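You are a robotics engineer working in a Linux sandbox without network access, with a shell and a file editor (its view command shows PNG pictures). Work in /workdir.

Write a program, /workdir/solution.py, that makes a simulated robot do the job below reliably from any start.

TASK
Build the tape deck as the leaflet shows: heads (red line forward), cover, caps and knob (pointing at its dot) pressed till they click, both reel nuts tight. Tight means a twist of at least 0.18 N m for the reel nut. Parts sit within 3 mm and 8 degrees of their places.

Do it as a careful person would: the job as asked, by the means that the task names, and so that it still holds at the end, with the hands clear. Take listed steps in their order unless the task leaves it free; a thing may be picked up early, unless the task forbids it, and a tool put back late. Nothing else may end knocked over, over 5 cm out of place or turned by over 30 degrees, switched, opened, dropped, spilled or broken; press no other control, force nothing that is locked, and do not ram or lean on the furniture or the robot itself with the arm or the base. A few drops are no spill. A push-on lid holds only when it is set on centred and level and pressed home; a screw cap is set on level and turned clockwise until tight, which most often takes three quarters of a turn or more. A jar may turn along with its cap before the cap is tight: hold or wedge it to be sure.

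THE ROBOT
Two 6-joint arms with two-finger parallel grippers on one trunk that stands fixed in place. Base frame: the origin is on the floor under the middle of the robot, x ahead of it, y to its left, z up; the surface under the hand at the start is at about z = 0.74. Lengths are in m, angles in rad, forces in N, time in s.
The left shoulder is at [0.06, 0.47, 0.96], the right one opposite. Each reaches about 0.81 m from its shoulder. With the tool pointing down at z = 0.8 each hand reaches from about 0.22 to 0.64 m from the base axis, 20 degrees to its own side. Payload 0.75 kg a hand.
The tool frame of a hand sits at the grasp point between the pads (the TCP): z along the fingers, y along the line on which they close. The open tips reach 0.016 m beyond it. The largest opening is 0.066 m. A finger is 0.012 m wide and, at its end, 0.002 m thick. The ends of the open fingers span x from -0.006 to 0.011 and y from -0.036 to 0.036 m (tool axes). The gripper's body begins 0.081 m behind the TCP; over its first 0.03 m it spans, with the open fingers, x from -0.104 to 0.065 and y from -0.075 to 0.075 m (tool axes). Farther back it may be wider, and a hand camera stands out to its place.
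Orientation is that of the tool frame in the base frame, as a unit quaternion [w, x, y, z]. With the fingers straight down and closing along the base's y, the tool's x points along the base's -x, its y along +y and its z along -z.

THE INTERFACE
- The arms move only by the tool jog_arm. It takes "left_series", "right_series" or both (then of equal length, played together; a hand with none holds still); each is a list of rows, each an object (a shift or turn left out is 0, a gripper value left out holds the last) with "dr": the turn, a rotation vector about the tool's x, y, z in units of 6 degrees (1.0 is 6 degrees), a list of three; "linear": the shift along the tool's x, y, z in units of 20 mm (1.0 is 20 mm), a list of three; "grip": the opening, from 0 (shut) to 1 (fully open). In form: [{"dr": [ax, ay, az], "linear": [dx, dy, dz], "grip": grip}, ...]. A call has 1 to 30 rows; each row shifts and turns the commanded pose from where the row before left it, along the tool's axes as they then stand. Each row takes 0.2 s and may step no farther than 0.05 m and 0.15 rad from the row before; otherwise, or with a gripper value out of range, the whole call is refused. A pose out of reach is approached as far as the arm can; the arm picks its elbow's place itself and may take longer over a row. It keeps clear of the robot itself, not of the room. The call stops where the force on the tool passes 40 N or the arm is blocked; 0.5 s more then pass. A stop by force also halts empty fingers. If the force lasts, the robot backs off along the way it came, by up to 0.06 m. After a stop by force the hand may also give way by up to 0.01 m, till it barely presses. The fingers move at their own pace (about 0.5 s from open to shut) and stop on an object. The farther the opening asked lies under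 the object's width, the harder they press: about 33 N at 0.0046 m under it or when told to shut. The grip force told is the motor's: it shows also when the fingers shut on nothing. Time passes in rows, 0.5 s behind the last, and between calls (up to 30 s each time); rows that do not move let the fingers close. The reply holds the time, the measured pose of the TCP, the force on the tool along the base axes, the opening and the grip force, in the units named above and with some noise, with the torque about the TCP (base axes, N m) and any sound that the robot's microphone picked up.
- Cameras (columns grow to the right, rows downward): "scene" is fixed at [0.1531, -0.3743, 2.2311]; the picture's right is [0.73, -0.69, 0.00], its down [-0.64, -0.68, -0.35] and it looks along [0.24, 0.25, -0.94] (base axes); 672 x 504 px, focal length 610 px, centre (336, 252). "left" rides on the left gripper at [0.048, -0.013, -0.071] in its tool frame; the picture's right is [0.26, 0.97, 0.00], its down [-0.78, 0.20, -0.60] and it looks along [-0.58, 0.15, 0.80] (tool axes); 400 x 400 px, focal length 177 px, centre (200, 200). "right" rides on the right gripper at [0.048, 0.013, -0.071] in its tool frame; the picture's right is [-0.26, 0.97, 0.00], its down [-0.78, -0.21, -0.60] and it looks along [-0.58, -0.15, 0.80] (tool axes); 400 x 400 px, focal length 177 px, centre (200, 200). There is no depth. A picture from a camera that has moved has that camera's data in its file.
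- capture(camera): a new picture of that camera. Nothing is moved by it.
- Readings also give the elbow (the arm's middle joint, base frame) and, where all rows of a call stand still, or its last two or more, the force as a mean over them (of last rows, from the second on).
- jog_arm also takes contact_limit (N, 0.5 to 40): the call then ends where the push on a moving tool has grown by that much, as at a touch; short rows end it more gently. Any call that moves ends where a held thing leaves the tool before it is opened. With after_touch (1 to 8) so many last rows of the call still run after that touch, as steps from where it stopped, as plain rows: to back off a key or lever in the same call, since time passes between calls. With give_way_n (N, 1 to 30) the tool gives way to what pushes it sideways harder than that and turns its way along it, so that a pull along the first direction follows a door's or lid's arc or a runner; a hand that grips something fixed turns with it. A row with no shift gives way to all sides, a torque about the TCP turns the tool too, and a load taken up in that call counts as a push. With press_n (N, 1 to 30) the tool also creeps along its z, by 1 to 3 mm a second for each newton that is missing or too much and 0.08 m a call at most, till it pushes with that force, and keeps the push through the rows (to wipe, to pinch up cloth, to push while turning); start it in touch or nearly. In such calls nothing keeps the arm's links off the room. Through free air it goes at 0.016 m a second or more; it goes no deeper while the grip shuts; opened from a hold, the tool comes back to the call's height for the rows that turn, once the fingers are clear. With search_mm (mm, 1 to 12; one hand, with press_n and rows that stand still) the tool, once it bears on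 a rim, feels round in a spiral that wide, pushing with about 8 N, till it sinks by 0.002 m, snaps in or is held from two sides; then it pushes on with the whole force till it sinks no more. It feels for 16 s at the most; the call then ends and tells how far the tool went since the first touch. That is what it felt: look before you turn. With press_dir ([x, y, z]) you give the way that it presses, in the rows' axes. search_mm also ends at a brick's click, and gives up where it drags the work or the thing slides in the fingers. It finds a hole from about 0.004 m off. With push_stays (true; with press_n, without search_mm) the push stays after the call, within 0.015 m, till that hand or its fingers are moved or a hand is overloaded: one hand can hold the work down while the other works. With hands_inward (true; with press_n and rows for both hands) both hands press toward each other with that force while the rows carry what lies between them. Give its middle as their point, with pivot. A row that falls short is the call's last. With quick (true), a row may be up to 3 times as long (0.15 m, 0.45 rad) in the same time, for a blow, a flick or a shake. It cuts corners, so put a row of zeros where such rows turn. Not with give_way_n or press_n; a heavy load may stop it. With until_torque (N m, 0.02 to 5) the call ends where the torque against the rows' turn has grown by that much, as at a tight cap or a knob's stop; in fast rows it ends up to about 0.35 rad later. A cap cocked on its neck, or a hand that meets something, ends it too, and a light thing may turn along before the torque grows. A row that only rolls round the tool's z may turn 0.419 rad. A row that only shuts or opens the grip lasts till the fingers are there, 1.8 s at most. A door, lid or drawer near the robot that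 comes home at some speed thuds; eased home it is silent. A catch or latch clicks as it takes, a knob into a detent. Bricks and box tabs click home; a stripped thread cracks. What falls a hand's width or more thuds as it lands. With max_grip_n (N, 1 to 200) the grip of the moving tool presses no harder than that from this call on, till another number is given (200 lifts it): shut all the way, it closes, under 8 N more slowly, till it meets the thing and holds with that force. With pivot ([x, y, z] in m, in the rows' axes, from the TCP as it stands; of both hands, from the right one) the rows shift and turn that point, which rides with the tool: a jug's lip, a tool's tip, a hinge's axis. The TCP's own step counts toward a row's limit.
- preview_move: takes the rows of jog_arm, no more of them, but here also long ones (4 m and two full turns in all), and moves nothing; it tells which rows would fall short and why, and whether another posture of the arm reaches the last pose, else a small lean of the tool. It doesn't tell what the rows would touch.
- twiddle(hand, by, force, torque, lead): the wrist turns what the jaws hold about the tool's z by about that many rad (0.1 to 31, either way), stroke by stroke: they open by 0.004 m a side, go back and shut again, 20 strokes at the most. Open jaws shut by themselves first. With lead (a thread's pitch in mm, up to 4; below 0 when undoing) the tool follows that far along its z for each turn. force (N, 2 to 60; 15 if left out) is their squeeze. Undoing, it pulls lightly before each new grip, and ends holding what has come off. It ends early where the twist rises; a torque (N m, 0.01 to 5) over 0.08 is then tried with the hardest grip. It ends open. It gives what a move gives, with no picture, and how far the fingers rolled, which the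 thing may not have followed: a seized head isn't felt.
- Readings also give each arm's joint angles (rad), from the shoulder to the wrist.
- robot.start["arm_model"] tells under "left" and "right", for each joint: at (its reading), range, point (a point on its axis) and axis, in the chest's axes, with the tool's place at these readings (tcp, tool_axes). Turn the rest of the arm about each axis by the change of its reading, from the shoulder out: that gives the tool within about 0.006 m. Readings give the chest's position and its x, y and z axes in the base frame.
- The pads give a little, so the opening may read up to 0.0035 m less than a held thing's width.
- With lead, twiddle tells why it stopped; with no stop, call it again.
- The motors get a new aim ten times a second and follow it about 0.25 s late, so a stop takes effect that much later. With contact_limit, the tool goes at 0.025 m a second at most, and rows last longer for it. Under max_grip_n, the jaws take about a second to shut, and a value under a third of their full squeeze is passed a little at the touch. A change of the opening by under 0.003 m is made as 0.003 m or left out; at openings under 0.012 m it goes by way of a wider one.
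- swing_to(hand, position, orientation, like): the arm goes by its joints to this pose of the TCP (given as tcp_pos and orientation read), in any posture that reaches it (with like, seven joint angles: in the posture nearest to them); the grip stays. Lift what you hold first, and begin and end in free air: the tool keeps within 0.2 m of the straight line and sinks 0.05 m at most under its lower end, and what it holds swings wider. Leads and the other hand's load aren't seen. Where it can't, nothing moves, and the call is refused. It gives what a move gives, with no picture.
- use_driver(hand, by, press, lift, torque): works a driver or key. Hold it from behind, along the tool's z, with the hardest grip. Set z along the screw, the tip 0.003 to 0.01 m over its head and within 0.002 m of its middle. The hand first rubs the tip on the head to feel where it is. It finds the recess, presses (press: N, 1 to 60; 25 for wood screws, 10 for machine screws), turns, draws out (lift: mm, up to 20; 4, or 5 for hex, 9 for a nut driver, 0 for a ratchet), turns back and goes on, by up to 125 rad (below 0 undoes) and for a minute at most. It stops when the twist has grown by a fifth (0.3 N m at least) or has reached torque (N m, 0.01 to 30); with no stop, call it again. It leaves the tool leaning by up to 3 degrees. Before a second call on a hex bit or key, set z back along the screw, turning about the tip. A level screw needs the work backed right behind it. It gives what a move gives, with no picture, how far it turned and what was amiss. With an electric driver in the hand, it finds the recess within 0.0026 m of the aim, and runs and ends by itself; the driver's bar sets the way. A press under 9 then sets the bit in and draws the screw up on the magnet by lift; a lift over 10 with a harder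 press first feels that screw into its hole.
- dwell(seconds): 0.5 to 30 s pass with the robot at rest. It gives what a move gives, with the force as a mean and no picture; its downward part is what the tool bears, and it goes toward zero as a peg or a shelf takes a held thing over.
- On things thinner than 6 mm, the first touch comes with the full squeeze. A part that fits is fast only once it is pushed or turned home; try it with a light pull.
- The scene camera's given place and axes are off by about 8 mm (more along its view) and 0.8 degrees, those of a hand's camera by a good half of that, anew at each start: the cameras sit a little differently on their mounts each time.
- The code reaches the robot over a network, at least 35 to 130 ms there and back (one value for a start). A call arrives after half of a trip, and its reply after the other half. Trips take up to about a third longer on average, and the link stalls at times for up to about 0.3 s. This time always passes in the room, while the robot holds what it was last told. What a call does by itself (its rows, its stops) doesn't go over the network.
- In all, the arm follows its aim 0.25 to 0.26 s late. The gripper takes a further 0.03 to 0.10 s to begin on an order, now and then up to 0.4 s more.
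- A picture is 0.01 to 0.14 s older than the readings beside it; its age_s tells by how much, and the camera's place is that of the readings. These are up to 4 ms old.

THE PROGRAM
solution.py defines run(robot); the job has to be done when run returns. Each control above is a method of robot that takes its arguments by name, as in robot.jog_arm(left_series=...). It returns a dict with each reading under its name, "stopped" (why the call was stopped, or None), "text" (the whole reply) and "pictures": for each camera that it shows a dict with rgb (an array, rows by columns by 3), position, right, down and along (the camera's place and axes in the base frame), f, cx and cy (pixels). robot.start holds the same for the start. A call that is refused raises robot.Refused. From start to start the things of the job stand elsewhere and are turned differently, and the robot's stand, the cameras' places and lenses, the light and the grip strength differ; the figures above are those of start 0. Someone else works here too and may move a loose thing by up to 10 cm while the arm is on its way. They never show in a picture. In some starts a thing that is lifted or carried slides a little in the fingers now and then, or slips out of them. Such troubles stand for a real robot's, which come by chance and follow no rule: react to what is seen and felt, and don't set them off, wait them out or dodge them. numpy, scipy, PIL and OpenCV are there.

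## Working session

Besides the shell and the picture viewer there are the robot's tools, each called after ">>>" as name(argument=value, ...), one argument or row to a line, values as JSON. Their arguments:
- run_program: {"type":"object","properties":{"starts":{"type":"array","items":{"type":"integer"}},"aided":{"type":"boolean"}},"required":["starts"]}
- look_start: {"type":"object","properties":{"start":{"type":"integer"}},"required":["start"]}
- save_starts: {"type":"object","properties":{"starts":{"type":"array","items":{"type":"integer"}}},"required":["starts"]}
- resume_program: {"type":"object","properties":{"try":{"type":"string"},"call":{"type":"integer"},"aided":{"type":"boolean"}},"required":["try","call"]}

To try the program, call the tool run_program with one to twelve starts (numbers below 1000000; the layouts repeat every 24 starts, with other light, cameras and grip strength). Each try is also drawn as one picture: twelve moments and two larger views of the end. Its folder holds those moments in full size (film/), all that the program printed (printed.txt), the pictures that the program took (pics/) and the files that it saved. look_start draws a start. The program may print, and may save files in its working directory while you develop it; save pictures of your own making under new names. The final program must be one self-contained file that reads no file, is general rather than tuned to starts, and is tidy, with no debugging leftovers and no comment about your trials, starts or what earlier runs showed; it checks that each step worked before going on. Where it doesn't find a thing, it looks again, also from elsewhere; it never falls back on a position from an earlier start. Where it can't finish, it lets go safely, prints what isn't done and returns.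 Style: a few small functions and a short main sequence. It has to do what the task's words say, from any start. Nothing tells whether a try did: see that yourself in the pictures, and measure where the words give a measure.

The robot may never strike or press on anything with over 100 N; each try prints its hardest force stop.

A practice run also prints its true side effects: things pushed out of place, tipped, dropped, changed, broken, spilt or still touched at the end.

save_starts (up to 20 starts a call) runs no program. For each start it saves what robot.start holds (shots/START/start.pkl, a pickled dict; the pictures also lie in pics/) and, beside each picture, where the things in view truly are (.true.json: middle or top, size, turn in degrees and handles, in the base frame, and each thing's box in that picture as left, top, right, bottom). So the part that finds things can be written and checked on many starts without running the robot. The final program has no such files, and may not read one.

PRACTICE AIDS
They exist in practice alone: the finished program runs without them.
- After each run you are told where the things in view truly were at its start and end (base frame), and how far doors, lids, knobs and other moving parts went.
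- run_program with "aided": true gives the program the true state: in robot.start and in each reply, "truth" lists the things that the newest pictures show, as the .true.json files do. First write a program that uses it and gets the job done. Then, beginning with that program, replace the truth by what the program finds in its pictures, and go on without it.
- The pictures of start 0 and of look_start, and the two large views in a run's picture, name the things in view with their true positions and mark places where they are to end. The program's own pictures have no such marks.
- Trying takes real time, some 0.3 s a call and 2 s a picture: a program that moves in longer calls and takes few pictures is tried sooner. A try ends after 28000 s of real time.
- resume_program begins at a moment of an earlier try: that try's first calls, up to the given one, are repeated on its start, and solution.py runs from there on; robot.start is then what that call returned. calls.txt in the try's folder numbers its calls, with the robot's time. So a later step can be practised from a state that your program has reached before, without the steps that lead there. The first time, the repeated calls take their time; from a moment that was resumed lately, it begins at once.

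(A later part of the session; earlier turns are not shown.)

```bash
cd /workdir && cat src/a_base.py src/b_room.py src/c_arm.py
```

```text
"""Builds the tape deck with two arms, guided by their hand cameras.

All places are kept in the deck's frame: origin in the middle of its top plate, x to the back, y to the left, z up.
"""
import cv2
import numpy as np
from numpy.linalg import inv, norm
from scipy.spatial.transform import Rotation

cv2.setNumThreads(1)
MM, DEG = 1e-3, np.pi / 180
EX, EY, EZ = np.eye(3)


class Trouble(Exception):
    """A step did not work out."""


# ---------------------------------------------------------------- poses

def frame(R=np.eye(3), p=(0, 0, 0)):
    """Pose matrix (or a stack of them) from rotation and position."""
    R, p = np.asarray(R), np.asarray(p)
    M = np.zeros(np.broadcast_shapes(R.shape[:-2], p.shape[:-1]) + (4, 4))
    M[..., :3, :3], M[..., :3, 3], M[..., 3, 3] = R, p, 1
    return M


def turn(axis, angle):
    """Pose (or a stack of them) turned about a unit axis."""
    K, a = np.cross(np.eye(3), axis), np.asarray(angle, float)[..., None, None]
    return frame(np.eye(3) + np.sin(a) * K + (1 - np.cos(a)) * (K @ K))


def shift(x=0., y=0., z=0.):
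    return frame(p=np.stack(np.broadcast_arrays(x, y, z), -1))


def twist(x):
    """Pose from a shift and a rotation vector."""
    return frame(cv2.Rodrigues(np.array(x[3:6], float))[0], x[:3])


def untwist(M):
    return np.r_[M[:3, 3], Rotation.from_matrix(M[:3, :3]).as_rotvec()]


def place(M, points):
    return np.asarray(points) @ np.swapaxes(M[..., :3, :3], -1, -2) + (M[..., None, :3, 3] if M.ndim > 2 else M[:3, 3])


def unit(v):
    return v / (norm(v, axis=-1, keepdims=True) + 1e-12)


def angle_between(a, b):
    return np.arccos(np.clip((unit(a) * unit(b)).sum(-1), -1, 1))


def grid(*axes):
    """All combinations of the axes' values, one flat array for each axis."""
    return [g.ravel() for g in np.meshgrid(*axes, indexing='ij')]


def slopes(function, x, step=1e-5):
    """Value and Jacobian of a vector function."""
    y = function(x)
    return y, np.stack([(function(x + d) - y) / step for d in np.eye(len(x)) * step], -1)


# ---------------------------------------------------------------- kinematics (shoulder frame, right arm's signs)

ELBOW, FOREARM, HAND = np.array([.0595, 0, .3]), .3, .2
LOW = np.array([-1.6, -1.7, .25, -2.97, -1.65, -2.97])
HIGH = np.array([1.6, 1.17, 3.0, 2.97, 1.65, 2.97])


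def links(q):
    """Poses of elbow and tool."""
    q = np.moveaxis(q, -1, 0)
    elbow = turn(EZ, q[0]) @ turn(EY, q[1]) @ frame(p=ELBOW)
    wrist = elbow @ turn(EY, q[2]) @ shift(z=FOREARM)
    return elbow, wrist @ turn(EZ, q[3]) @ turn(EY, q[4]) @ turn(EZ, q[5]) @ shift(z=HAND)


def forward(q):
    return links(q)[1]


def inverse(M):
    """Joint angles for both wrist postures, shape (..., 2, 6); NaN where out of reach."""
    w = M[..., :3, 3] - HAND * M[..., :3, 2]
    upper, bend = norm(ELBOW), np.arctan2(ELBOW[0], ELBOW[2])
    cos = ((w * w).sum(-1) - upper ** 2 - FOREARM ** 2) / (2 * upper * FOREARM)
    e = np.arccos(np.where(abs(cos) <= 1, cos, np.nan))
    q1, q3 = np.arctan2(w[..., 1], w[..., 0]), e + bend
    q2 = (np.arctan2(norm(w[..., :2], axis=-1), w[..., 2]) - bend
          - np.arctan2(FOREARM * np.sin(e), upper + FOREARM * np.cos(e)))
    W = turn(EY, -q2 - q3) @ turn(EZ, -q1) @ M
    return np.stack([np.stack([q1, q2, q3, np.arctan2(s * W[..., 1, 2], s * W[..., 0, 2]),
                               s * np.arccos(np.clip(W[..., 2, 2], -1, 1)),
                               np.arctan2(s * W[..., 2, 1], -s * W[..., 2, 0])], -1) for s in (1, -1)], -2)


# ---------------------------------------------------------------- the deck, the gripper and room to move

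PLATE = np.array([134.6, 161.7]) * MM
TABLE = -74.5 * MM
GUIDE_POSTS, PINCH_POST, CAPSTAN = [(-40, 138), (-40, -138)], (-92, -94), (-69, -94)
SPINDLES, KNOB_SHAFT, SOCKETS = [(58, 80), (58, -80)], (-103, 124.5), [(-68, 49), (-68, 12), (-68, -25)]
OPEN, TIP, TIP_MIDDLE = 66 * MM, 15.5 * MM, 3 * MM


def box_points(xs, ys, zs, step):
    """Points on the faces of a box given in mm."""
    axes = [np.linspace(a, b, int(np.ceil((b - a) / step)) + 1) for a, b in (xs, ys, zs)]
    P = np.stack(grid(*axes), -1)
    return P[((P == P.min(0)) | (P == P.max(0))).any(1)] * MM


def finger_points(width):
    """Points on both fingers at an opening, shape (2, n, 3)."""
    z = np.array([15.5, 12, 8, 3, -3, -10, -18, -27, -37, -48, -60])
    back = np.minimum(15.5 - z, 65)
    half, inner, outer = 5 + .35 * back, .08 * back, 2 + .45 * back
    P = np.concatenate([np.c_[3 + a * half, width / 2 / MM + y, z] for a in (-1, -.4, .4, 1) for y in (inner, outer)])
    return np.stack([P, P * [1, -1, 1]]) * MM


BODY = np.concatenate([box_points((-18, 28), (-75, 75), (-100, -71), 15), box_points((40, 66), (-28, 28), (-96, -70), 14),
                       box_points((-35, 20), (-24, 24), (-200, -100), 25), box_points((-117, -66), (-25, 25), (-141, -101), 17),
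                       box_points((-66, -35), (-25, 25), (-125, -105), 25)])

HULL = np.r_[BODY[::5], finger_points(OPEN)[:, [0, 10, 77, 87]].reshape(-1, 3)]


def clear_of_self(tools):
    """Whether the gripper keeps off the arm's own column and platform, for tool poses in the shoulder's frame."""
    P = place(tools, HULL)
    column = norm(np.maximum(P, [-9, -9, -.03]) + [0, 0, .03], axis=-1)
    platform = norm(np.maximum(P[..., ::2] - [.11, -.13], 0), axis=-1)
    return ((column > .11) & (platform > .02)).all(-1)


class Room:
    """Height maps of all that the gripper must keep off."""
    CELL, HALF = 1.5 * MM, np.array([.6, .85])

    def __init__(self, solids, roofs=()):
        """Solids are point sets, taken as their outlines from above at their greatest height; roofs have room below."""
        self.roofs, heights = roofs, np.full(np.int32(2 * self.HALF / self.CELL), TABLE, np.float32)
        for points in sorted(solids, key=lambda P: P[:, 2].max()):
            outline = cv2.convexHull(np.int32(((points[:, :2] + self.HALF) / self.CELL)[:, ::-1] * 16 - 8))
            cv2.fillConvexPoly(heights, outline, float(points[:, 2].max()), cv2.LINE_8, 4)
        self.maps = {k: cv2.dilate(heights, np.ones((2 * k + 1,) * 2)) for k in (0, 1, 2, 5)}

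    def above(self, points, margin):
        """Height of points over what lies within a margin of so many cells."""
        i = np.int32(np.clip((points[..., :2] + self.HALF) / self.CELL, 0, np.array(self.maps[0].shape) - 1))
        free = points[..., 2] - self.maps[margin][i[..., 0], i[..., 1]]
        for middle, radius, half in self.roofs:
            under = ((points[..., :2] - middle[:2]) ** 2).sum(-1) < (radius + margin * self.CELL) ** 2
            free = np.where(under, np.minimum(free, abs(points[..., 2] - middle[2]) - half), free)
        return free

    def fingers(self, tools, width, margin=1):
        return self.above(place(tools, finger_points(width).reshape(-1, 3)), margin).min(-1)

    def body(self, tools):
        return self.above(place(tools, BODY), 5).min(-1) - 4 * MM

    def clearance(self, tools, width, load=None):
        """Least height of the gripper (and of the points it carries) over things, for each tool pose."""
        free = np.minimum(self.fingers(tools, width), self.body(tools))
        return free if load is None else np.minimum(free, self.above(place(tools, load), 1).min(-1))


def block(xs, ys, top):
    return box_points(xs, ys, (top - 1, top), 1000)


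def disc(x, y, radius, top):
    a = np.arange(16) * np.pi / 8
    return np.c_[x + radius * np.cos(a), y + radius * np.sin(a), np.full(16, top)] * MM


DECK = ([block((-136, 136), (-171, 171), 0), block((-88, -48), (-46, 70), 10), disc(*CAPSTAN, 4, 25),
         disc(*KNOB_SHAFT, 3, 12)] + [disc(*p, 3, 33) for p in GUIDE_POSTS + [PINCH_POST]]
        + [disc(*p, 4, 37) for p in SPINDLES])

# ---------------------------------------------------------------- an arm with its camera

PLAY = np.array([4, 9, 4, 2.5, 2.5, 2]) * MM        # how far each joint trails its aim by friction, rad
SLACK = np.array([15, 32, 15, 12, 12, 10]) * MM     # a step back that surely reverses each joint
SAG = np.array([0, 8.5, 0, 0, 0, 0]) * MM
TRAVEL_COST = np.array([1, 1, 1, .5, .5, .35])


def rows_between(A, B):
    """Rows of jog_arm that lead from pose A to pose B."""
    x = untwist(inv(A) @ B)
    n = int(max(norm(x[:3]) / .047, norm(x[3:]) / .145)) + 1
    return [{'linear': (twist(-x * i / n)[:3, :3] @ x[:3] / n / .02).tolist(), 'dr': (x[3:] / n / (6 * DEG)).tolist()}
            for i in range(n)]


class Arm:
    """Moves one arm. Its calibration holds base pose (6), joint offsets (6) and camera mounting (6)."""

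    def __init__(self, robot, name):
        self.robot, self.name, self.side = robot, name, 1 if name == 'right' else -1
        self.signs = np.array([self.side, 1, 1, self.side, 1, self.side])
        self.shoulder = np.array([.06, -.47 * self.side, .96])
        self.lag, self.opening, self.held = np.zeros(6), OPEN, None
        self.read(robot.start)
        picture = robot.start['pictures'][name]
        axes = Rotation.from_matrix(np.array([picture[k] for k in ('right', 'down', 'along')]).T).as_matrix()
        self.nominal_mount = inv(forward(self.q)) @ frame(axes, picture['position'] - self.shoulder)
        self.guess_deck(np.array([.49, -.11, .812]))

    def guess_deck(self, middle):
        """Starts the calibration afresh, with the deck about there in the robot's frame."""
        self.cal = np.r_[self.shoulder - middle, np.zeros(15)]
        self.doubt = np.diag(np.r_[.05, .05, .01, .003, .003, .05, 1e-4, [.05] * 5, [.005] * 3, [.008] * 3] ** 2)

    def read(self, reply):
        """Takes in a reply; the finely read places of tool and elbow sharpen the coarse joint angles."""
        self.reply, get = reply, lambda key: np.array(reply[f'{self.name}_{key}'])
        tool = frame(Rotation.from_quat(np.roll(get('orientation'), -1)).as_matrix(), get('tcp_pos') - self.shoulder)
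        coarse = np.delete(get('joint angles'), 2) * self.signs

        def misfit(q):
            elbow, M = links(q)
            return np.r_[untwist(inv(tool) @ M) * [8, 8, 8, .7, .7, .7], q - coarse,
                         8 * (elbow[:3, 3] + self.shoulder - get('elbow'))]
        error, J = slopes(misfit, coarse)
        self.q = coarse - np.linalg.lstsq(J, error, rcond=None)[0]
        self.width = float(get('gripper_width'))
        return reply

    def tool(self, q=None, cal=None):
        """True tool pose at the joint readings q."""
        q, cal = self.q if q is None else q, self.cal if cal is None else cal
        return twist(cal[:6]) @ forward(q + cal[6:12])

    def mount(self, cal=None):
        return self.nominal_mount @ twist((self.cal if cal is None else cal)[12:])

    def solve(self, tools):
        """Joint readings, shape (..., 2, 6), that put the tool there; NaN beyond reach or limits."""
        q = inverse(inv(twist(self.cal[:6])) @ tools) - self.cal[6:12]
        q[~((q > LOW) & (q < HIGH)).all(-1)] = np.nan
        folded = q[..., 2] > 1.8
        q[folded] = np.where(clear_of_self(forward(q[folded]))[:, None], q[folded], np.nan)
        return q

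    def nearest(self, tool, q=None):
        """The joint readings for a tool pose that lie next to q."""
        q = self.q if q is None else q
        options = inverse(inv(twist(self.cal[:6])) @ tool) - self.cal[6:12]
        options = q + (options - q + np.pi) % (2 * np.pi) - np.pi
        best = options[np.argmin(np.nan_to_num(abs(options - q).sum(1), nan=99))]
        if not ((best > LOW - .07) & (best < HIGH + .05)).all():
            raise Trouble('a pose is out of reach')
        return best

    def jog(self, rows, **options):
        for i in range(0, len(rows), 30):
            self.read(self.robot.jog_arm(**{self.name + '_series': rows[i:i + 30]}, **options))
            if self.reply['stopped']:
                break
        return self.reply

    def follow(self, path, **options):
        """Leads the joints through a path, aiming ahead of it by their friction."""
        rows, last, aim = [], self.q, forward(self.q + self.lag - SAG)
        for q in path:
            self.lag = np.clip(self.lag + 12 * np.sign(q - last) * np.maximum(abs(q - last) - 1e-3, 0), -PLAY, PLAY)
            last, before, aim = q, aim, forward(q + self.lag - SAG)
            rows += rows_between(before, aim)
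        return self.jog(rows + [{}], **options)

    def line(self, goal, step=.02, **options):
        """Moves the tool straight to a pose."""
        start, path = self.tool(), [self.q]
        x = untwist(inv(start) @ goal)
        n = int(max(norm(x[:3]) / step, norm(x[3:]) / .12)) + 1
        for i in range(1, n + 1):
            path.append(self.nearest(start @ twist(x * i / n), path[-1]))
        return self.follow(path[1:], **options)

    def rise(self, height, **options):
        return self.line(shift(z=height) @ self.tool(), **options)

    def settle(self, goal, tolerance=.8 * MM, tries=7, point=(0, 0, TIP)):
        """Brings a point of the tool to where the goal pose has it, every joint's play taken up for going down."""
        target = self.nearest(goal)
        sinking = self.nearest(shift(z=-2 * MM) @ goal) - target
        way = np.where(sinking > 0, 1, -1)
        for attempt in range(tries):
            miss = place(goal, point) - place(self.tool(), point)
            if attempt and norm(miss * [1, 1, .5]) < tolerance:
                return True
            share = 1 if attempt == 0 or norm(miss) > 3 * MM else .6
            before = self.q + self.lag - SAG
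            self.lag = way * PLAY
            aim = self.q + share * (target - self.q) + self.lag - SAG
            poses = forward(np.array([before] + [aim - way * SLACK * k for k in (1, 1, .3, 0)]))
            self.jog([row for A, B in zip(poses, poses[1:]) for row in rows_between(A, B)] + [{}])
        return False

    def route(self, goal, room):
        """A joint path to the goal, arched as much as it takes to clear the room."""
        load = None if self.held is None else self.held.points()
        t = np.linspace(0, 1, 60)[:, None]
        for arch in (0, .06, .12, .2, .3, .45, .6, .8):
            path = self.q + t * (goal - self.q) - arch * np.minimum(1, 5 * np.minimum(t, 1 - t)) * np.eye(6)[1]
            free = room.clearance(self.tool(path), self.opening, load)
            if (free > np.minimum(.03, np.minimum(free[0] + t[:, 0] * .15, free[-1] + (1 - t[:, 0]) * .15) - .004)).all():
                break
        else:
            raise Trouble('no free way')
        tools = forward(path)
        size = np.max([norm(np.diff(tools[:, :3, 3], axis=0), axis=1) / .04, abs(np.diff(path, axis=0)).max(1) / .2,
                       norm(np.diff(tools[:, :3, :3], axis=0), axis=(1, 2)) / .19], 0)
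        gone = np.r_[0, np.cumsum(size + 1e-9)]
        marks = np.linspace(0, gone[-1], int(gone[-1]) + 2)[1:]
        return np.stack([np.interp(marks, gone, joint) for joint in path.T], 1)

    def travel(self, goal, room):
        for attempt in range(4):
            self.follow(self.route(goal, room))
            if abs(self.q - goal).max() < .08:
                return
        raise Trouble(f'the {self.name} arm does not get where it should')

    def park(self, room):
        goal = np.r_[-.25 * self.side, -.75, 1.9, self.q[3:]]
        if abs(self.q - goal).max() > .1:
            self.travel(goal, room)

    def grip(self, width, **options):
        self.opening = min(width, OPEN)
        return self.jog([{'grip': self.opening / OPEN}], **options)

    def aim_camera(self, target, distance, room, direction=-EZ, heading=None):
        """Joint readings that show the target above the fingertips, seen as nearly along direction as may be."""
        azimuth, slant, roll = grid(np.arange(16) * np.pi / 8, np.arange(0, 61, 10) * DEG, np.arange(18) * np.pi / 9)
        rays = turn(EZ, azimuth) @ turn(EY, np.pi - slant) @ turn(EZ, roll)
        tools = frame(p=target) @ rays @ shift(z=-distance) @ turn(EX, -.25) @ inv(self.mount())
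        q = self.solve(tools)
        cost = 6 * angle_between(rays[:, :3, 2], direction)[:, None] + .5 * abs(q - self.q) @ TRAVEL_COST
        if heading is not None:
            cost += 3 * angle_between(-rays[:, :3, 1], np.array([np.cos(heading), np.sin(heading), 0]))[:, None]
        cost[room.clearance(tools, self.opening) < .025] = np.nan
        if np.isnan(cost).all():
            raise Trouble('no view of that place')
        return q[np.unravel_index(np.nanargmin(cost), cost.shape)]

    def snap(self):
        return Picture(self, self.robot.capture(camera=self.name)['pictures'][self.name])
```

```bash
cd /workdir && cat src/d_calib.py src/e_kinds.py src/f_vision.py
```

```text
# ---------------------------------------------------------------- pictures and calibration

def sample(image, uv):
    """Bilinear look-up; zero outside the picture."""
    flat = np.float32(uv).reshape(-1, uv.shape[-2], 2)
    values = cv2.remap(image, flat, None, cv2.INTER_LINEAR)
    return values.reshape(uv.shape[:-1] + image.shape[2:])


class Picture:
    """A hand camera's picture, with the arm's state when it was taken."""

    def __init__(self, arm, data):
        self.arm, self.q, self.width = arm, arm.q.copy(), arm.width
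        self.rgb, self.focal = np.float32(data['rgb']), data['f']
        self.centre, self.layers = np.array([data['cx'], data['cy']]) - .5, {}
        self.update()

    def update(self):
        """Takes the camera's pose from the arm's calibration, and marks what the fingers leave in view."""
        self.camera = self.arm.tool(self.q) @ self.arm.mount()
        self.view = inv(self.camera)
        self.free = np.ones(self.rgb.shape[:2], np.float32)
        for finger in finger_points(self.width):
            uv = self.pixels(place(inv(self.arm.mount()), finger))
            cv2.fillConvexPoly(self.free, cv2.convexHull(np.int32(np.clip(uv, -3000, 3000))), 0)
        self.free = cv2.erode(self.free, np.ones((5, 5)), borderValue=0)

    def pixels(self, points):
        return points[..., :2] / np.maximum(points[..., 2:], .004) * self.focal + self.centre

    def project(self, points):
        return self.pixels(place(self.view, points))

    def ground(self, uv, z):
        """The point at height z that a pixel shows."""
        ray = self.camera[:3, :3] @ np.r_[(np.asarray(uv) - self.centre) / self.focal, 1]
        return self.camera[:3, 3] + ray * (z - self.camera[2, 3]) / ray[2]


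def strokes(corners, count):
    """Points along the given line pieces, with a second point a little further along each."""
    t = np.linspace(.03, .97, count)[:, None]
    return (np.concatenate([a + t * (b - a) for a, b in corners]),
            np.concatenate([a + t * (b - a) + MM * unit(b - a) for a, b in corners]))


PLATE_CORNERS = np.array([[1, 1, 0], [1, -1, 0], [-1, -1, 0], [-1, 1, 0]]) * np.r_[PLATE, 0]
PLATE_EDGES = strokes(np.stack([PLATE_CORNERS, np.roll(PLATE_CORNERS, -1, 0)], 1), 50)
FINGER_LINES = np.array([[(-13.5, 36.5, -15), (-3.5, 33.7, 12.5)], [(-.5, 33.2, 15.8), (6.5, 33, 15.2)],
                         [(6.8, 38.7, 15.5), (10, 45.3, 0)]]) * MM
FINGER_EDGES = strokes([*FINGER_LINES[:, ::-1], *(FINGER_LINES * [1, -1, 1])], 8)


def find_steps(picture, image, free, view, edges, reach):
    """Where the image steps from bright to dark across the projected edges (dark lies left of their way)."""
    points = place(view, edges[0])
    uv = picture.pixels(points)
    along = unit(picture.pixels(place(view, edges[1])) - uv)
    normal = along[:, ::-1] * [1, -1]
    s = np.arange(-reach - 2, reach + 2.01, .5)
    probes = uv[:, None] + s[:, None] * normal[:, None]
    profile = np.mean([sample(image, probes + k * along[:, None]) for k in (-1, 0, 1)], 0)
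    seen = sample(free, probes) > .99
    step = (profile[:, :-4] - profile[:, 4:]) * seen[:, :-4] * seen[:, 4:]
    strong = step * (profile[:, :-4] > 1.4 * profile[:, 4:]) * np.exp(-.5 * (s[2:-2] / reach) ** 2)
    best = np.clip(strong.argmax(1), 2, step.shape[1] - 3)
    peak = np.take_along_axis(step, best[:, None] + np.arange(-2, 3), 1)
    weight = np.maximum(peak - .5 * peak.max(1, keepdims=True), 1e-9)
    offset = s[best + 2] + .5 * weight @ np.arange(-2, 3) / weight.sum(1)
    seen = seen[:, len(s) // 2 - 4] & seen[:, len(s) // 2 + 4] & (points[:, 2] > .02)
    return seen & (peak[:, 2] > 25) & (strong.max(1) > 10), uv + offset[:, None] * normal, normal, seen


def edge_evidence(picture, image, free, view_of, edges, cal, reach):
    """Normal equations that a picture's edges give for the calibration, and the share of edges that fit."""
    view = view_of(cal)
    good, found, normal, seen = find_steps(picture, image, free, view, edges, reach)
    error, J = slopes(lambda x: ((picture.pixels(place(twist(x) @ view, edges[0][good])) - found[good])
                                 * normal[good]).sum(1), np.zeros(6))
    scale = max(.5, reach / 4)
    weight = 1 / (scale ** 2 + error ** 2)
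    H, g = J.T @ (J * weight[:, None]), J.T @ (weight * error)
    wobble = inv(np.eye(6) + H * np.repeat([.15 * MM, .001], 3) ** 2)
    K = slopes(lambda c: untwist(view_of(c) @ inv(view)), cal)[1]
    return K.T @ wobble @ H @ K, K.T @ wobble @ g, (abs(error) < 1).sum() / max(seen.sum(), 20)


def calibrate(arm, pictures, prior, reaches, with_fingers=False):
    """Fits the arm's calibration to the plate's edges (and the fingers'); returns how well the worst picture fits."""
    mean, information = prior[0], inv(prior[1])
    sources = [(p, p.rgb.min(2), p.free, lambda c, p=p: inv(arm.tool(p.q, c) @ arm.mount(c)), PLATE_EDGES) for p in pictures]
    if with_fingers:
        brightest = np.max([p.rgb.mean(2) for p in pictures], 0)
        sources.append((pictures[0], brightest, np.ones_like(brightest), lambda c: inv(arm.mount(c)), FINGER_EDGES))
    for reach in reaches:
        H, g, fits = zip(*[edge_evidence(*source, arm.cal, reach) for source in sources])
        arm.doubt = inv(information + sum(H))
        arm.cal = arm.cal - arm.doubt @ (sum(g) + information @ (arm.cal - mean))
    for p in pictures:
        p.update()
    return min(fits)


def spot_deck(picture):
    """Shift of the white plate with its dark head block from where the calibration has it."""
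    cell = 5 * MM
    x, y = np.meshgrid(np.arange(-90, 91) * cell, np.arange(-110, 111) * cell, indexing='ij')
    uv = picture.project(np.stack([x, y, 0 * x], -1))
    blue, seen = sample(picture.rgb.min(2), uv), sample(picture.free, uv)
    white = (np.clip(blue / np.percentile(blue[seen > .5], 95), .3, .7) - .5) * seen
    x, y = x[55:-55, 70:-70], y[55:-55, 70:-70]
    pattern = np.where((abs(x) < PLATE[0]) & (abs(y) < PLATE[1]), 1., -1.5)
    pattern[(abs(x + .068) < .02) & (abs(y - .012) < .058)] = -3
    score = cv2.filter2D(np.float32(white), -1, np.float32(pattern), borderType=cv2.BORDER_CONSTANT)
    return np.r_[(np.unravel_index(score.argmax(), score.shape) - np.array([90, 110])) * cell, 0]


def find_deck(arm, room):
    """Finds the deck from high above; returns the picture and the calibration that was assumed before."""
    for side, ahead in ((0, 0), (0, -.08), (.12, 0), (-.12, 0), (0, .08)):
        middle = arm.shoulder - arm.cal[:3]
        arm.travel(arm.aim_camera(np.array([ahead, side, 0]), .42, room), room)
        picture = arm.snap()
        arm.guess_deck(middle + spot_deck(picture))
        prior = arm.cal, arm.doubt
        if calibrate(arm, [picture], prior, (20, 16, 12, 8, 5, 3, 3)) > .6:
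            return picture, prior
        arm.guess_deck(middle)
    raise Trouble('the deck is not to be seen')


def plate_colour(pictures):
    """The white plate's colour relative to its green: the cast of light and camera."""
    points = np.stack(grid(np.linspace(0, .12, 8), np.linspace(-.14, .14, 12), [0]), -1)
    colours = np.concatenate([sample(p.rgb, p.project(points))[sample(p.free, p.project(points)) > .9] for p in pictures])
    return np.median(colours / (colours[:, 1:2] + 1), 0)


def learn_arm(arm, room):
    """Looks at the deck with the wrist in many postures, to learn the arm's errors and where the deck is."""
    first, prior = find_deck(arm, room)
    pictures = [first]
    outward = np.arctan2(*-arm.cal[1::-1])
    for heading, distance, x in ((2.6, .34, 0), (1.7, .3, -.04), (.8, .26, 0), (0, .3, 0), (-.8, .26, -.04), (-1.7, .3, 0), (-2.6, .24, -.04)):
        target = np.array([x, -.04 * arm.side, 0])
        arm.travel(arm.aim_camera(target, distance, room, heading=outward + heading * arm.side), room)
        pictures.append(arm.snap())
        calibrate(arm, pictures[-1:], (arm.cal, arm.doubt), (20, 12, 6))
        calibrate(arm, pictures, prior, (6, 4, 3))
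    if calibrate(arm, pictures, prior, (12, 8, 5, 3, 2, 2), with_fingers=True) < .5:
        raise Trouble(f'the {arm.name} camera does not agree with its arm')
    arm.white = plate_colour(pictures)



# ---------------------------------------------------------------- what the parts look like (sizes in mm)

def circle(radius, count=20):
    a = np.arange(count) * 2 * np.pi / count
    return np.c_[np.cos(a), np.sin(a), 0 * a] * radius


def rows(*columns):
    """Table whose columns are points, directions or numbers, repeated where only one is given."""
    columns = [np.atleast_2d(np.asarray(c, np.float32)) for c in columns]
    count = max(len(c) for c in columns)
    return np.hstack([np.broadcast_to(c, (count, c.shape[1])) for c in columns])


class Shape:
    """Edges (point, piece, the two faces' normals, worth inside the outline) and painted spots (point, normal, area)."""

    def __init__(self, size, paint, is_round):
        self.size, self.paint, self.is_round = np.array(size) * MM, paint, is_round
        self.edges, self.spots = np.zeros((0, 13), np.float32), {}
        half = np.array(size) / 2
        self.scale = np.sqrt(size[0] * size[1]) * MM
        if is_round:
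            self.hull = np.r_[circle(half[0], 12) + half[2] * EZ, circle(half[0], 12) - half[2] * EZ] * MM
        else:
            self.hull = box_points(*np.c_[-half, half], 1000)

    def edge(self, points, pieces, one, other, worth=1.):
        self.edges = np.r_[self.edges, rows(points * MM, pieces * MM, one, other, worth)]
        return self

    def spot(self, paint, points, normal, area, neutral=.5):
        """Adds spots that count for a pose where the paint shows more than neutral, else against it."""
        points = np.atleast_2d(points)
        new = rows(points * MM, normal, area * MM ** 2 / len(points), neutral)
        self.spots[paint] = np.r_[self.spots.get(paint, new[:0]), new]
        return self

    def ring(self, radius, z, normal, other, worth=1., count=20):
        around = circle(1, count)
        return self.edge(around * radius + z * EZ, np.cross(EZ, around) * radius * 2 * np.pi / count, normal, other, worth)

    def band(self, paint, inner, outer, z, normal, worth=1., neutral=.5, count=10):
        radii = np.sqrt(inner ** 2 + (outer ** 2 - inner ** 2) * np.array([.2, .65]))
        points = np.r_[circle(radii[0], count), place(turn(EZ, np.pi / count), circle(radii[1], count))] + z * EZ
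        return self.spot(paint, points, normal, worth * np.pi * (outer ** 2 - inner ** 2), neutral)


def cylinder(diameter, height, paint, holes=(0, 0), hub=0, sides=1.):
    """A round part with holes of these diameters in top and bottom; sides tells how well its flank shows the paint."""
    shape, r, around = Shape((diameter, diameter, height), paint, True), diameter / 2, circle(1)
    for up, hole in zip((EZ, -EZ), holes):
        z = up[2] * height / 2
        shape.ring(r, z, up, around, .7).band(paint, max(hole, hub) / 2 + .5, r, z, up)
        if hole:
            shape.ring(hole / 2, z, up, up, count=10).band('hole', 0, hole * .4, z, up, 3, .3, 2)
        if hub:
            shape.ring(hub / 2, z, up, up, count=10).band('brass', hole / 2 + 1, hub / 2, z, up, 2, count=5)
        before, after = (place(turn(EZ, a), around) for a in (-np.pi / 20, np.pi / 20))
        shape.edge(around * r + z / 2 * EZ, EZ * height / 2, before, after, 0)
        shape.spot(paint, around[::2] * r + z / 2 * EZ, around[::2], sides * np.pi * r * height)
    return shape


def cuboid(size, paint, bevel=0., sides=1., count=5):
    shape, half = Shape(size, paint, False), np.array(size) / 2
    t = (np.arange(count)[:, None] + .5) / count * 2 - 1
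    for a, b, c in (np.roll(np.eye(3), k, 0) for k in range(3)):
        for i, j in ((1, 1), (1, -1), (-1, 1), (-1, -1)):
            shape.edge((i * a + j * b + t * c) * (half - .3 * bevel), 2 * c * half / count, i * a, j * b, .5)
        u, v = np.array(grid([-.65, 0, .65], [-.65, 0, .65]))[..., None]
        for i in (1, -1):
            shape.spot(paint, (u * a + v * b + i * c) * half, i * c, sides * 4 * (a @ half) * (b @ half))
    return shape


def painted_line(shape, paint, start, end, normal, worth):
    """A thin line that stands out from what is beside it."""
    points = np.linspace(start, end, 6)
    beside = 3.5 * unit(np.cross(normal, np.subtract(end, start)))
    shape.spot(paint, points, normal, worth, .15)
    return shape.spot(paint, np.r_[points + beside, points - beside], normal, -worth, 0)


def head(paint, sides=1.):
    shape = cuboid((22, 20, 20), paint, 2, sides)
    painted_line(shape, 'red', (-10, 0, 10), (-2, 0, 10), EZ, 200)
    painted_line(shape, 'red', (-11, 0, -7), (-11, 0, 9), -EX, 300)
    plug = cuboid((8, 12, 8), 'green').spots['green']
    shape.spot('green', plug[:, :3] / MM - 14 * EZ, plug[:, 3:6], 1000, 0)
    shape.hull = np.r_[shape.hull, box_points((-4, 4), (-6, 6), (-18, -17), 1000)]
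    return shape


def knob():
    shape = painted_line(cylinder(25, 17, 'black', (0, 5)), 'white', (2, 0, 8.5), (12, 0, 8.5), EZ, 300)
    return painted_line(shape, 'white', (12.5, 0, -1), (12.5, 0, 8), EX, 100)


def reel(paint):
    shape = Shape((127, 127, 12), paint, True)
    shape.ring(63.7, 6, EZ, circle(1, 40), count=40).ring(63.7, -6, -EZ, circle(1, 40), count=40)
    return shape.ring(3.4, 6, EZ, EZ, count=10).band(paint, 53, 63, 6, EZ, 2, count=20).band(paint, 6, 18, 6, EZ, 2)


SHAPES = {
    'full reel': reel('steel'), 'empty reel': reel('blue'), 'cover': cuboid((48, 124.5, 35), 'teal', count=8),
    'reel table': cylinder(49.3, 16, 'black', (8, 8)), 'reel nut': cylinder(28, 18, 'red', (0, 8)),
    'cap': cylinder(15.6, 13, 'green', (0, 5)), 'guide roller': cylinder(26.6, 14, 'steel', (5.4, 5.4), sides=.3),
    'pinch roller': cylinder(31.4, 14, 'black', (4.6, 4.6), 15.3), 'spacer': cylinder(16.3, 10, 'brass', (4.6, 4.6), sides=.2),
    'knob': knob(),
    'erase head': head('black'), 'record head': head('brass', .5), 'play head': head('steel'),
    'left tray': cuboid((119, 189, 12), 'pine', count=8), 'right tray': cuboid((119, 209, 12), 'pine', count=8),
    'leaflet': cuboid((297, 420, 1), 'steel', count=12)}


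# ---------------------------------------------------------------- finding a shape's pose in pictures

BLURS = (3.2, 1.5, 0)
RANDOM = np.random.default_rng(0)


def ramp(x, zero, one):
    return np.clip((x - zero) / (one - zero), 0, 1)


def paint_map(picture, name):
    """How much each pixel looks like a paint, from 0 to 1."""
    r, g, b = np.moveaxis(picture.rgb / np.float32(picture.arm.white), -1, 0)
    red, blue = np.log((r + 12) / (g + 12)), np.log((b + 12) / (g + 12))
    purple, warm = red + blue, (red - blue) / 2
    return {'red': lambda: ramp(purple, .12, .45) * ramp(red, .1, .3) * ramp(r, 10, 40),
            'green': lambda: ramp(red, .1, -.1) * ramp(blue, -.04, -.16) * ramp(purple, -.15, -.35),
            'blue': lambda: ramp(warm, -.05, -.25) * ramp(blue, .1, .25),
            'teal': lambda: ramp(red, -.03, -.15) * ramp(abs(blue - .02), .25, .12) * ramp(purple, 0, -.1),
            'brass': lambda: np.maximum(ramp(purple, -.1, -.3) * ramp(red, -.2, -.08), .6 * ramp(g, 215, 240)),
            'pine': lambda: ramp(purple, -.02, -.12) * ramp(warm, .04, .14) * ramp(g, 50, 90),
            'steel': lambda: ramp(abs(warm), .2, .1) * ramp(abs(purple - .03), .2, .1) * ramp(g, 25, 85),
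            'white': lambda: ramp(abs(warm), .3, .15) * ramp(g / (cv2.GaussianBlur(g, (0, 0), 3) + 5), 1, 1.4),
            'black': lambda: ramp(abs(warm) + g / 1000, .28, .17) * ramp(abs(purple - .04), .3, .15) * ramp(g, 170, 80),
            'hole': lambda: ramp(g / (cv2.GaussianBlur(g, (0, 0), 3) + 5), .9, .4)}[name]()


def edge_map(rgb):
    """Direction (as a doubled angle) and sharpness of colour edges, near 1 on any clear edge."""
    r, g, b = np.moveaxis(cv2.GaussianBlur(rgb, (0, 0), .6), -1, 0)
    level = cv2.GaussianBlur(r + g + b, (0, 0), 2.5) + 60
    shares = np.stack([r - g, b - g], -1) / (r + g + b + 40)[..., None]
    slope = [cv2.Scharr(np.dstack([r + g + b, shares]), -1, *d, scale=1 / 32) for d in ((1, 0), (0, 1))]
    dx, dy = (np.dstack([s[..., 0] / level, 6 * s[..., 1:]]) for s in slope)
    doubled = np.dstack([(dy * dy - dx * dx).sum(2), -2 * (dx * dy).sum(2)])
    size = np.sqrt(np.hypot(doubled[..., 0], doubled[..., 1])) + 1e-6
    return doubled / (size * (cv2.dilate(size, np.ones((3, 3))) + .07))[..., None]


def layer(picture, name, level):
    """A picture's map of edges or of one paint at a level of blur, in thousandths."""
    if (name, level) not in picture.layers:
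        if BLURS[level]:
            gain = 1 + .45 * BLURS[level] if name == 'edges' else 1
            made = gain * cv2.GaussianBlur(np.float32(layer(picture, name, 2)), (0, 0), BLURS[level] * (1 if name == 'edges' else .6))
        elif name == 'edges':
            made = 1000 * edge_map(picture.rgb) * picture.free[..., None]
        else:
            made = 1000 * paint_map(picture, name) * picture.free
        picture.layers[name, level] = np.int16(made)
    return picture.layers[name, level]


def look_up(image, u, v):
    return cv2.remap(image, u, v, cv2.INTER_LINEAR)


def agreement(shape, poses, picture, level):
    """How well each pose of the shape explains the picture: about 1 where all fits, 0 where nothing is seen."""
    M = np.float32(picture.view @ poses)
    R, t = M[:, :3, :3], M[:, :3, 3:]
    eye = -(t * R).sum(1)
    focal, (cx, cy) = np.float32(picture.focal), np.float32(picture.centre)
    size = np.float32(shape.scale * focal / max(np.median(t[:, 2]), .03))

    def project(points):
        x, y, z = np.moveaxis((R.reshape(-1, 3) @ points.T).reshape(len(R), 3, -1) + t, 1, 0)
        zoom = focal / np.maximum(z, .01)
        return x * zoom, y * zoom, zoom

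    def facing(points, normals):
        return eye @ normals.T - (points * normals).sum(1)

    E = shape.edges
    u, v, zoom = project(E[:, :3])
    du, dv, dz = np.moveaxis((R.reshape(-1, 3) @ E[:, 3:6].T).reshape(len(R), 3, -1), 1, 0)
    du, dv = du - u * dz / focal, dv - v * dz / focal
    length = np.sqrt(du * du + dv * dv) + np.float32(1e-9)
    one, other = facing(E[:, :3], E[:, 6:9]) > 0, facing(E[:, :3], E[:, 9:12]) > 0
    found = look_up(layer(picture, 'edges', level), u + cx, v + cy)
    fits = (found[..., 0] * (du * du - dv * dv) + found[..., 1] * (2 * du * dv)) / (1000 * length)
    fits -= np.float32(.15) * length * look_up(picture.free, u + cx, v + cy)
    score = (fits * zoom * ((one ^ other) + (one & other) * E[:, 12])).sum(1) / (3.5 * size)
    middle = t[:, :2, 0] * focal / t[:, 2]
    across = np.sign((u - middle[:, :1]) * dv - (v - middle[:, 1:]) * du) * (.06 * size + 1) / length
    inside, outside = (look_up(layer(picture, shape.paint, level), u + cx + k * dv, v + cy - k * du) for k in (-across, across))
    seen = look_up(picture.free, u + cx + across * dv, v + cy - across * du)
    score += ((inside - outside) * seen * length * zoom * (one ^ other)).sum(1) / (9000 * size)
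    for paint, S in shape.spots.items():
        u, v, zoom = project(S[:, :3])
        area = np.maximum(facing(S[:, :3], S[:, 3:6]), 0) * zoom * zoom * zoom * (S[:, 6] / focal)
        shown = look_up(layer(picture, paint, level), u + cx, v + cy) / np.float32(1000) - S[:, 7]
        score += (shown * area * look_up(picture.free, u + cx, v + cy)).sum(1) / size ** 2 * (.4 if paint == shape.paint else 1)
    return score


def jitter(poses, noise):
    """Poses shifted and turned about their own origins, along the axes of the frame they are given in."""
    moved = poses.copy()
    moved[:, :3, :3] = Rotation.from_rotvec(noise[:, 3:]).as_matrix() @ poses[:, :3, :3]
    moved[:, :3, 3] += noise[:, :3]
    return moved


def search(shape, pictures, starts, spread, count=600, rounds=9):
    """Best pose and its agreement, sought around the starts; spread gives the doubt in shift and turn."""
    spread = np.array(spread, float)
    pixel = np.mean([norm(p.camera[:3, 3] - starts[0, :3, 3]) / p.focal for p in pictures])
    one_pixel = np.repeat([pixel, pixel / (.6 * shape.scale)], 3)
    poses = starts[np.arange(count) % len(starts)]
    poses, kept = jitter(poses, RANDOM.normal(size=(count, 6)) * spread), poses[:0]
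    few = max(count // 4, 60)
    for step in np.geomspace(max(2.5, .03 * shape.scale / pixel), .12, rounds):
        level = 0 if step > 2 else 1 if step > .8 else 2
        poses = np.r_[kept, poses]
        score = np.mean([agreement(shape, poses, p, level) for p in pictures], 0)
        order = np.argsort(-score)
        kept = poses[order[:max(3, int(few * min(step, 2.5) / 12))]]
        noise = RANDOM.normal(size=(few, 6)) * np.minimum(.6 * step * one_pixel, .5 * spread)
        poses = jitter(kept[np.arange(few) % len(kept)], noise)
    return kept[0], score[order[0]]
```

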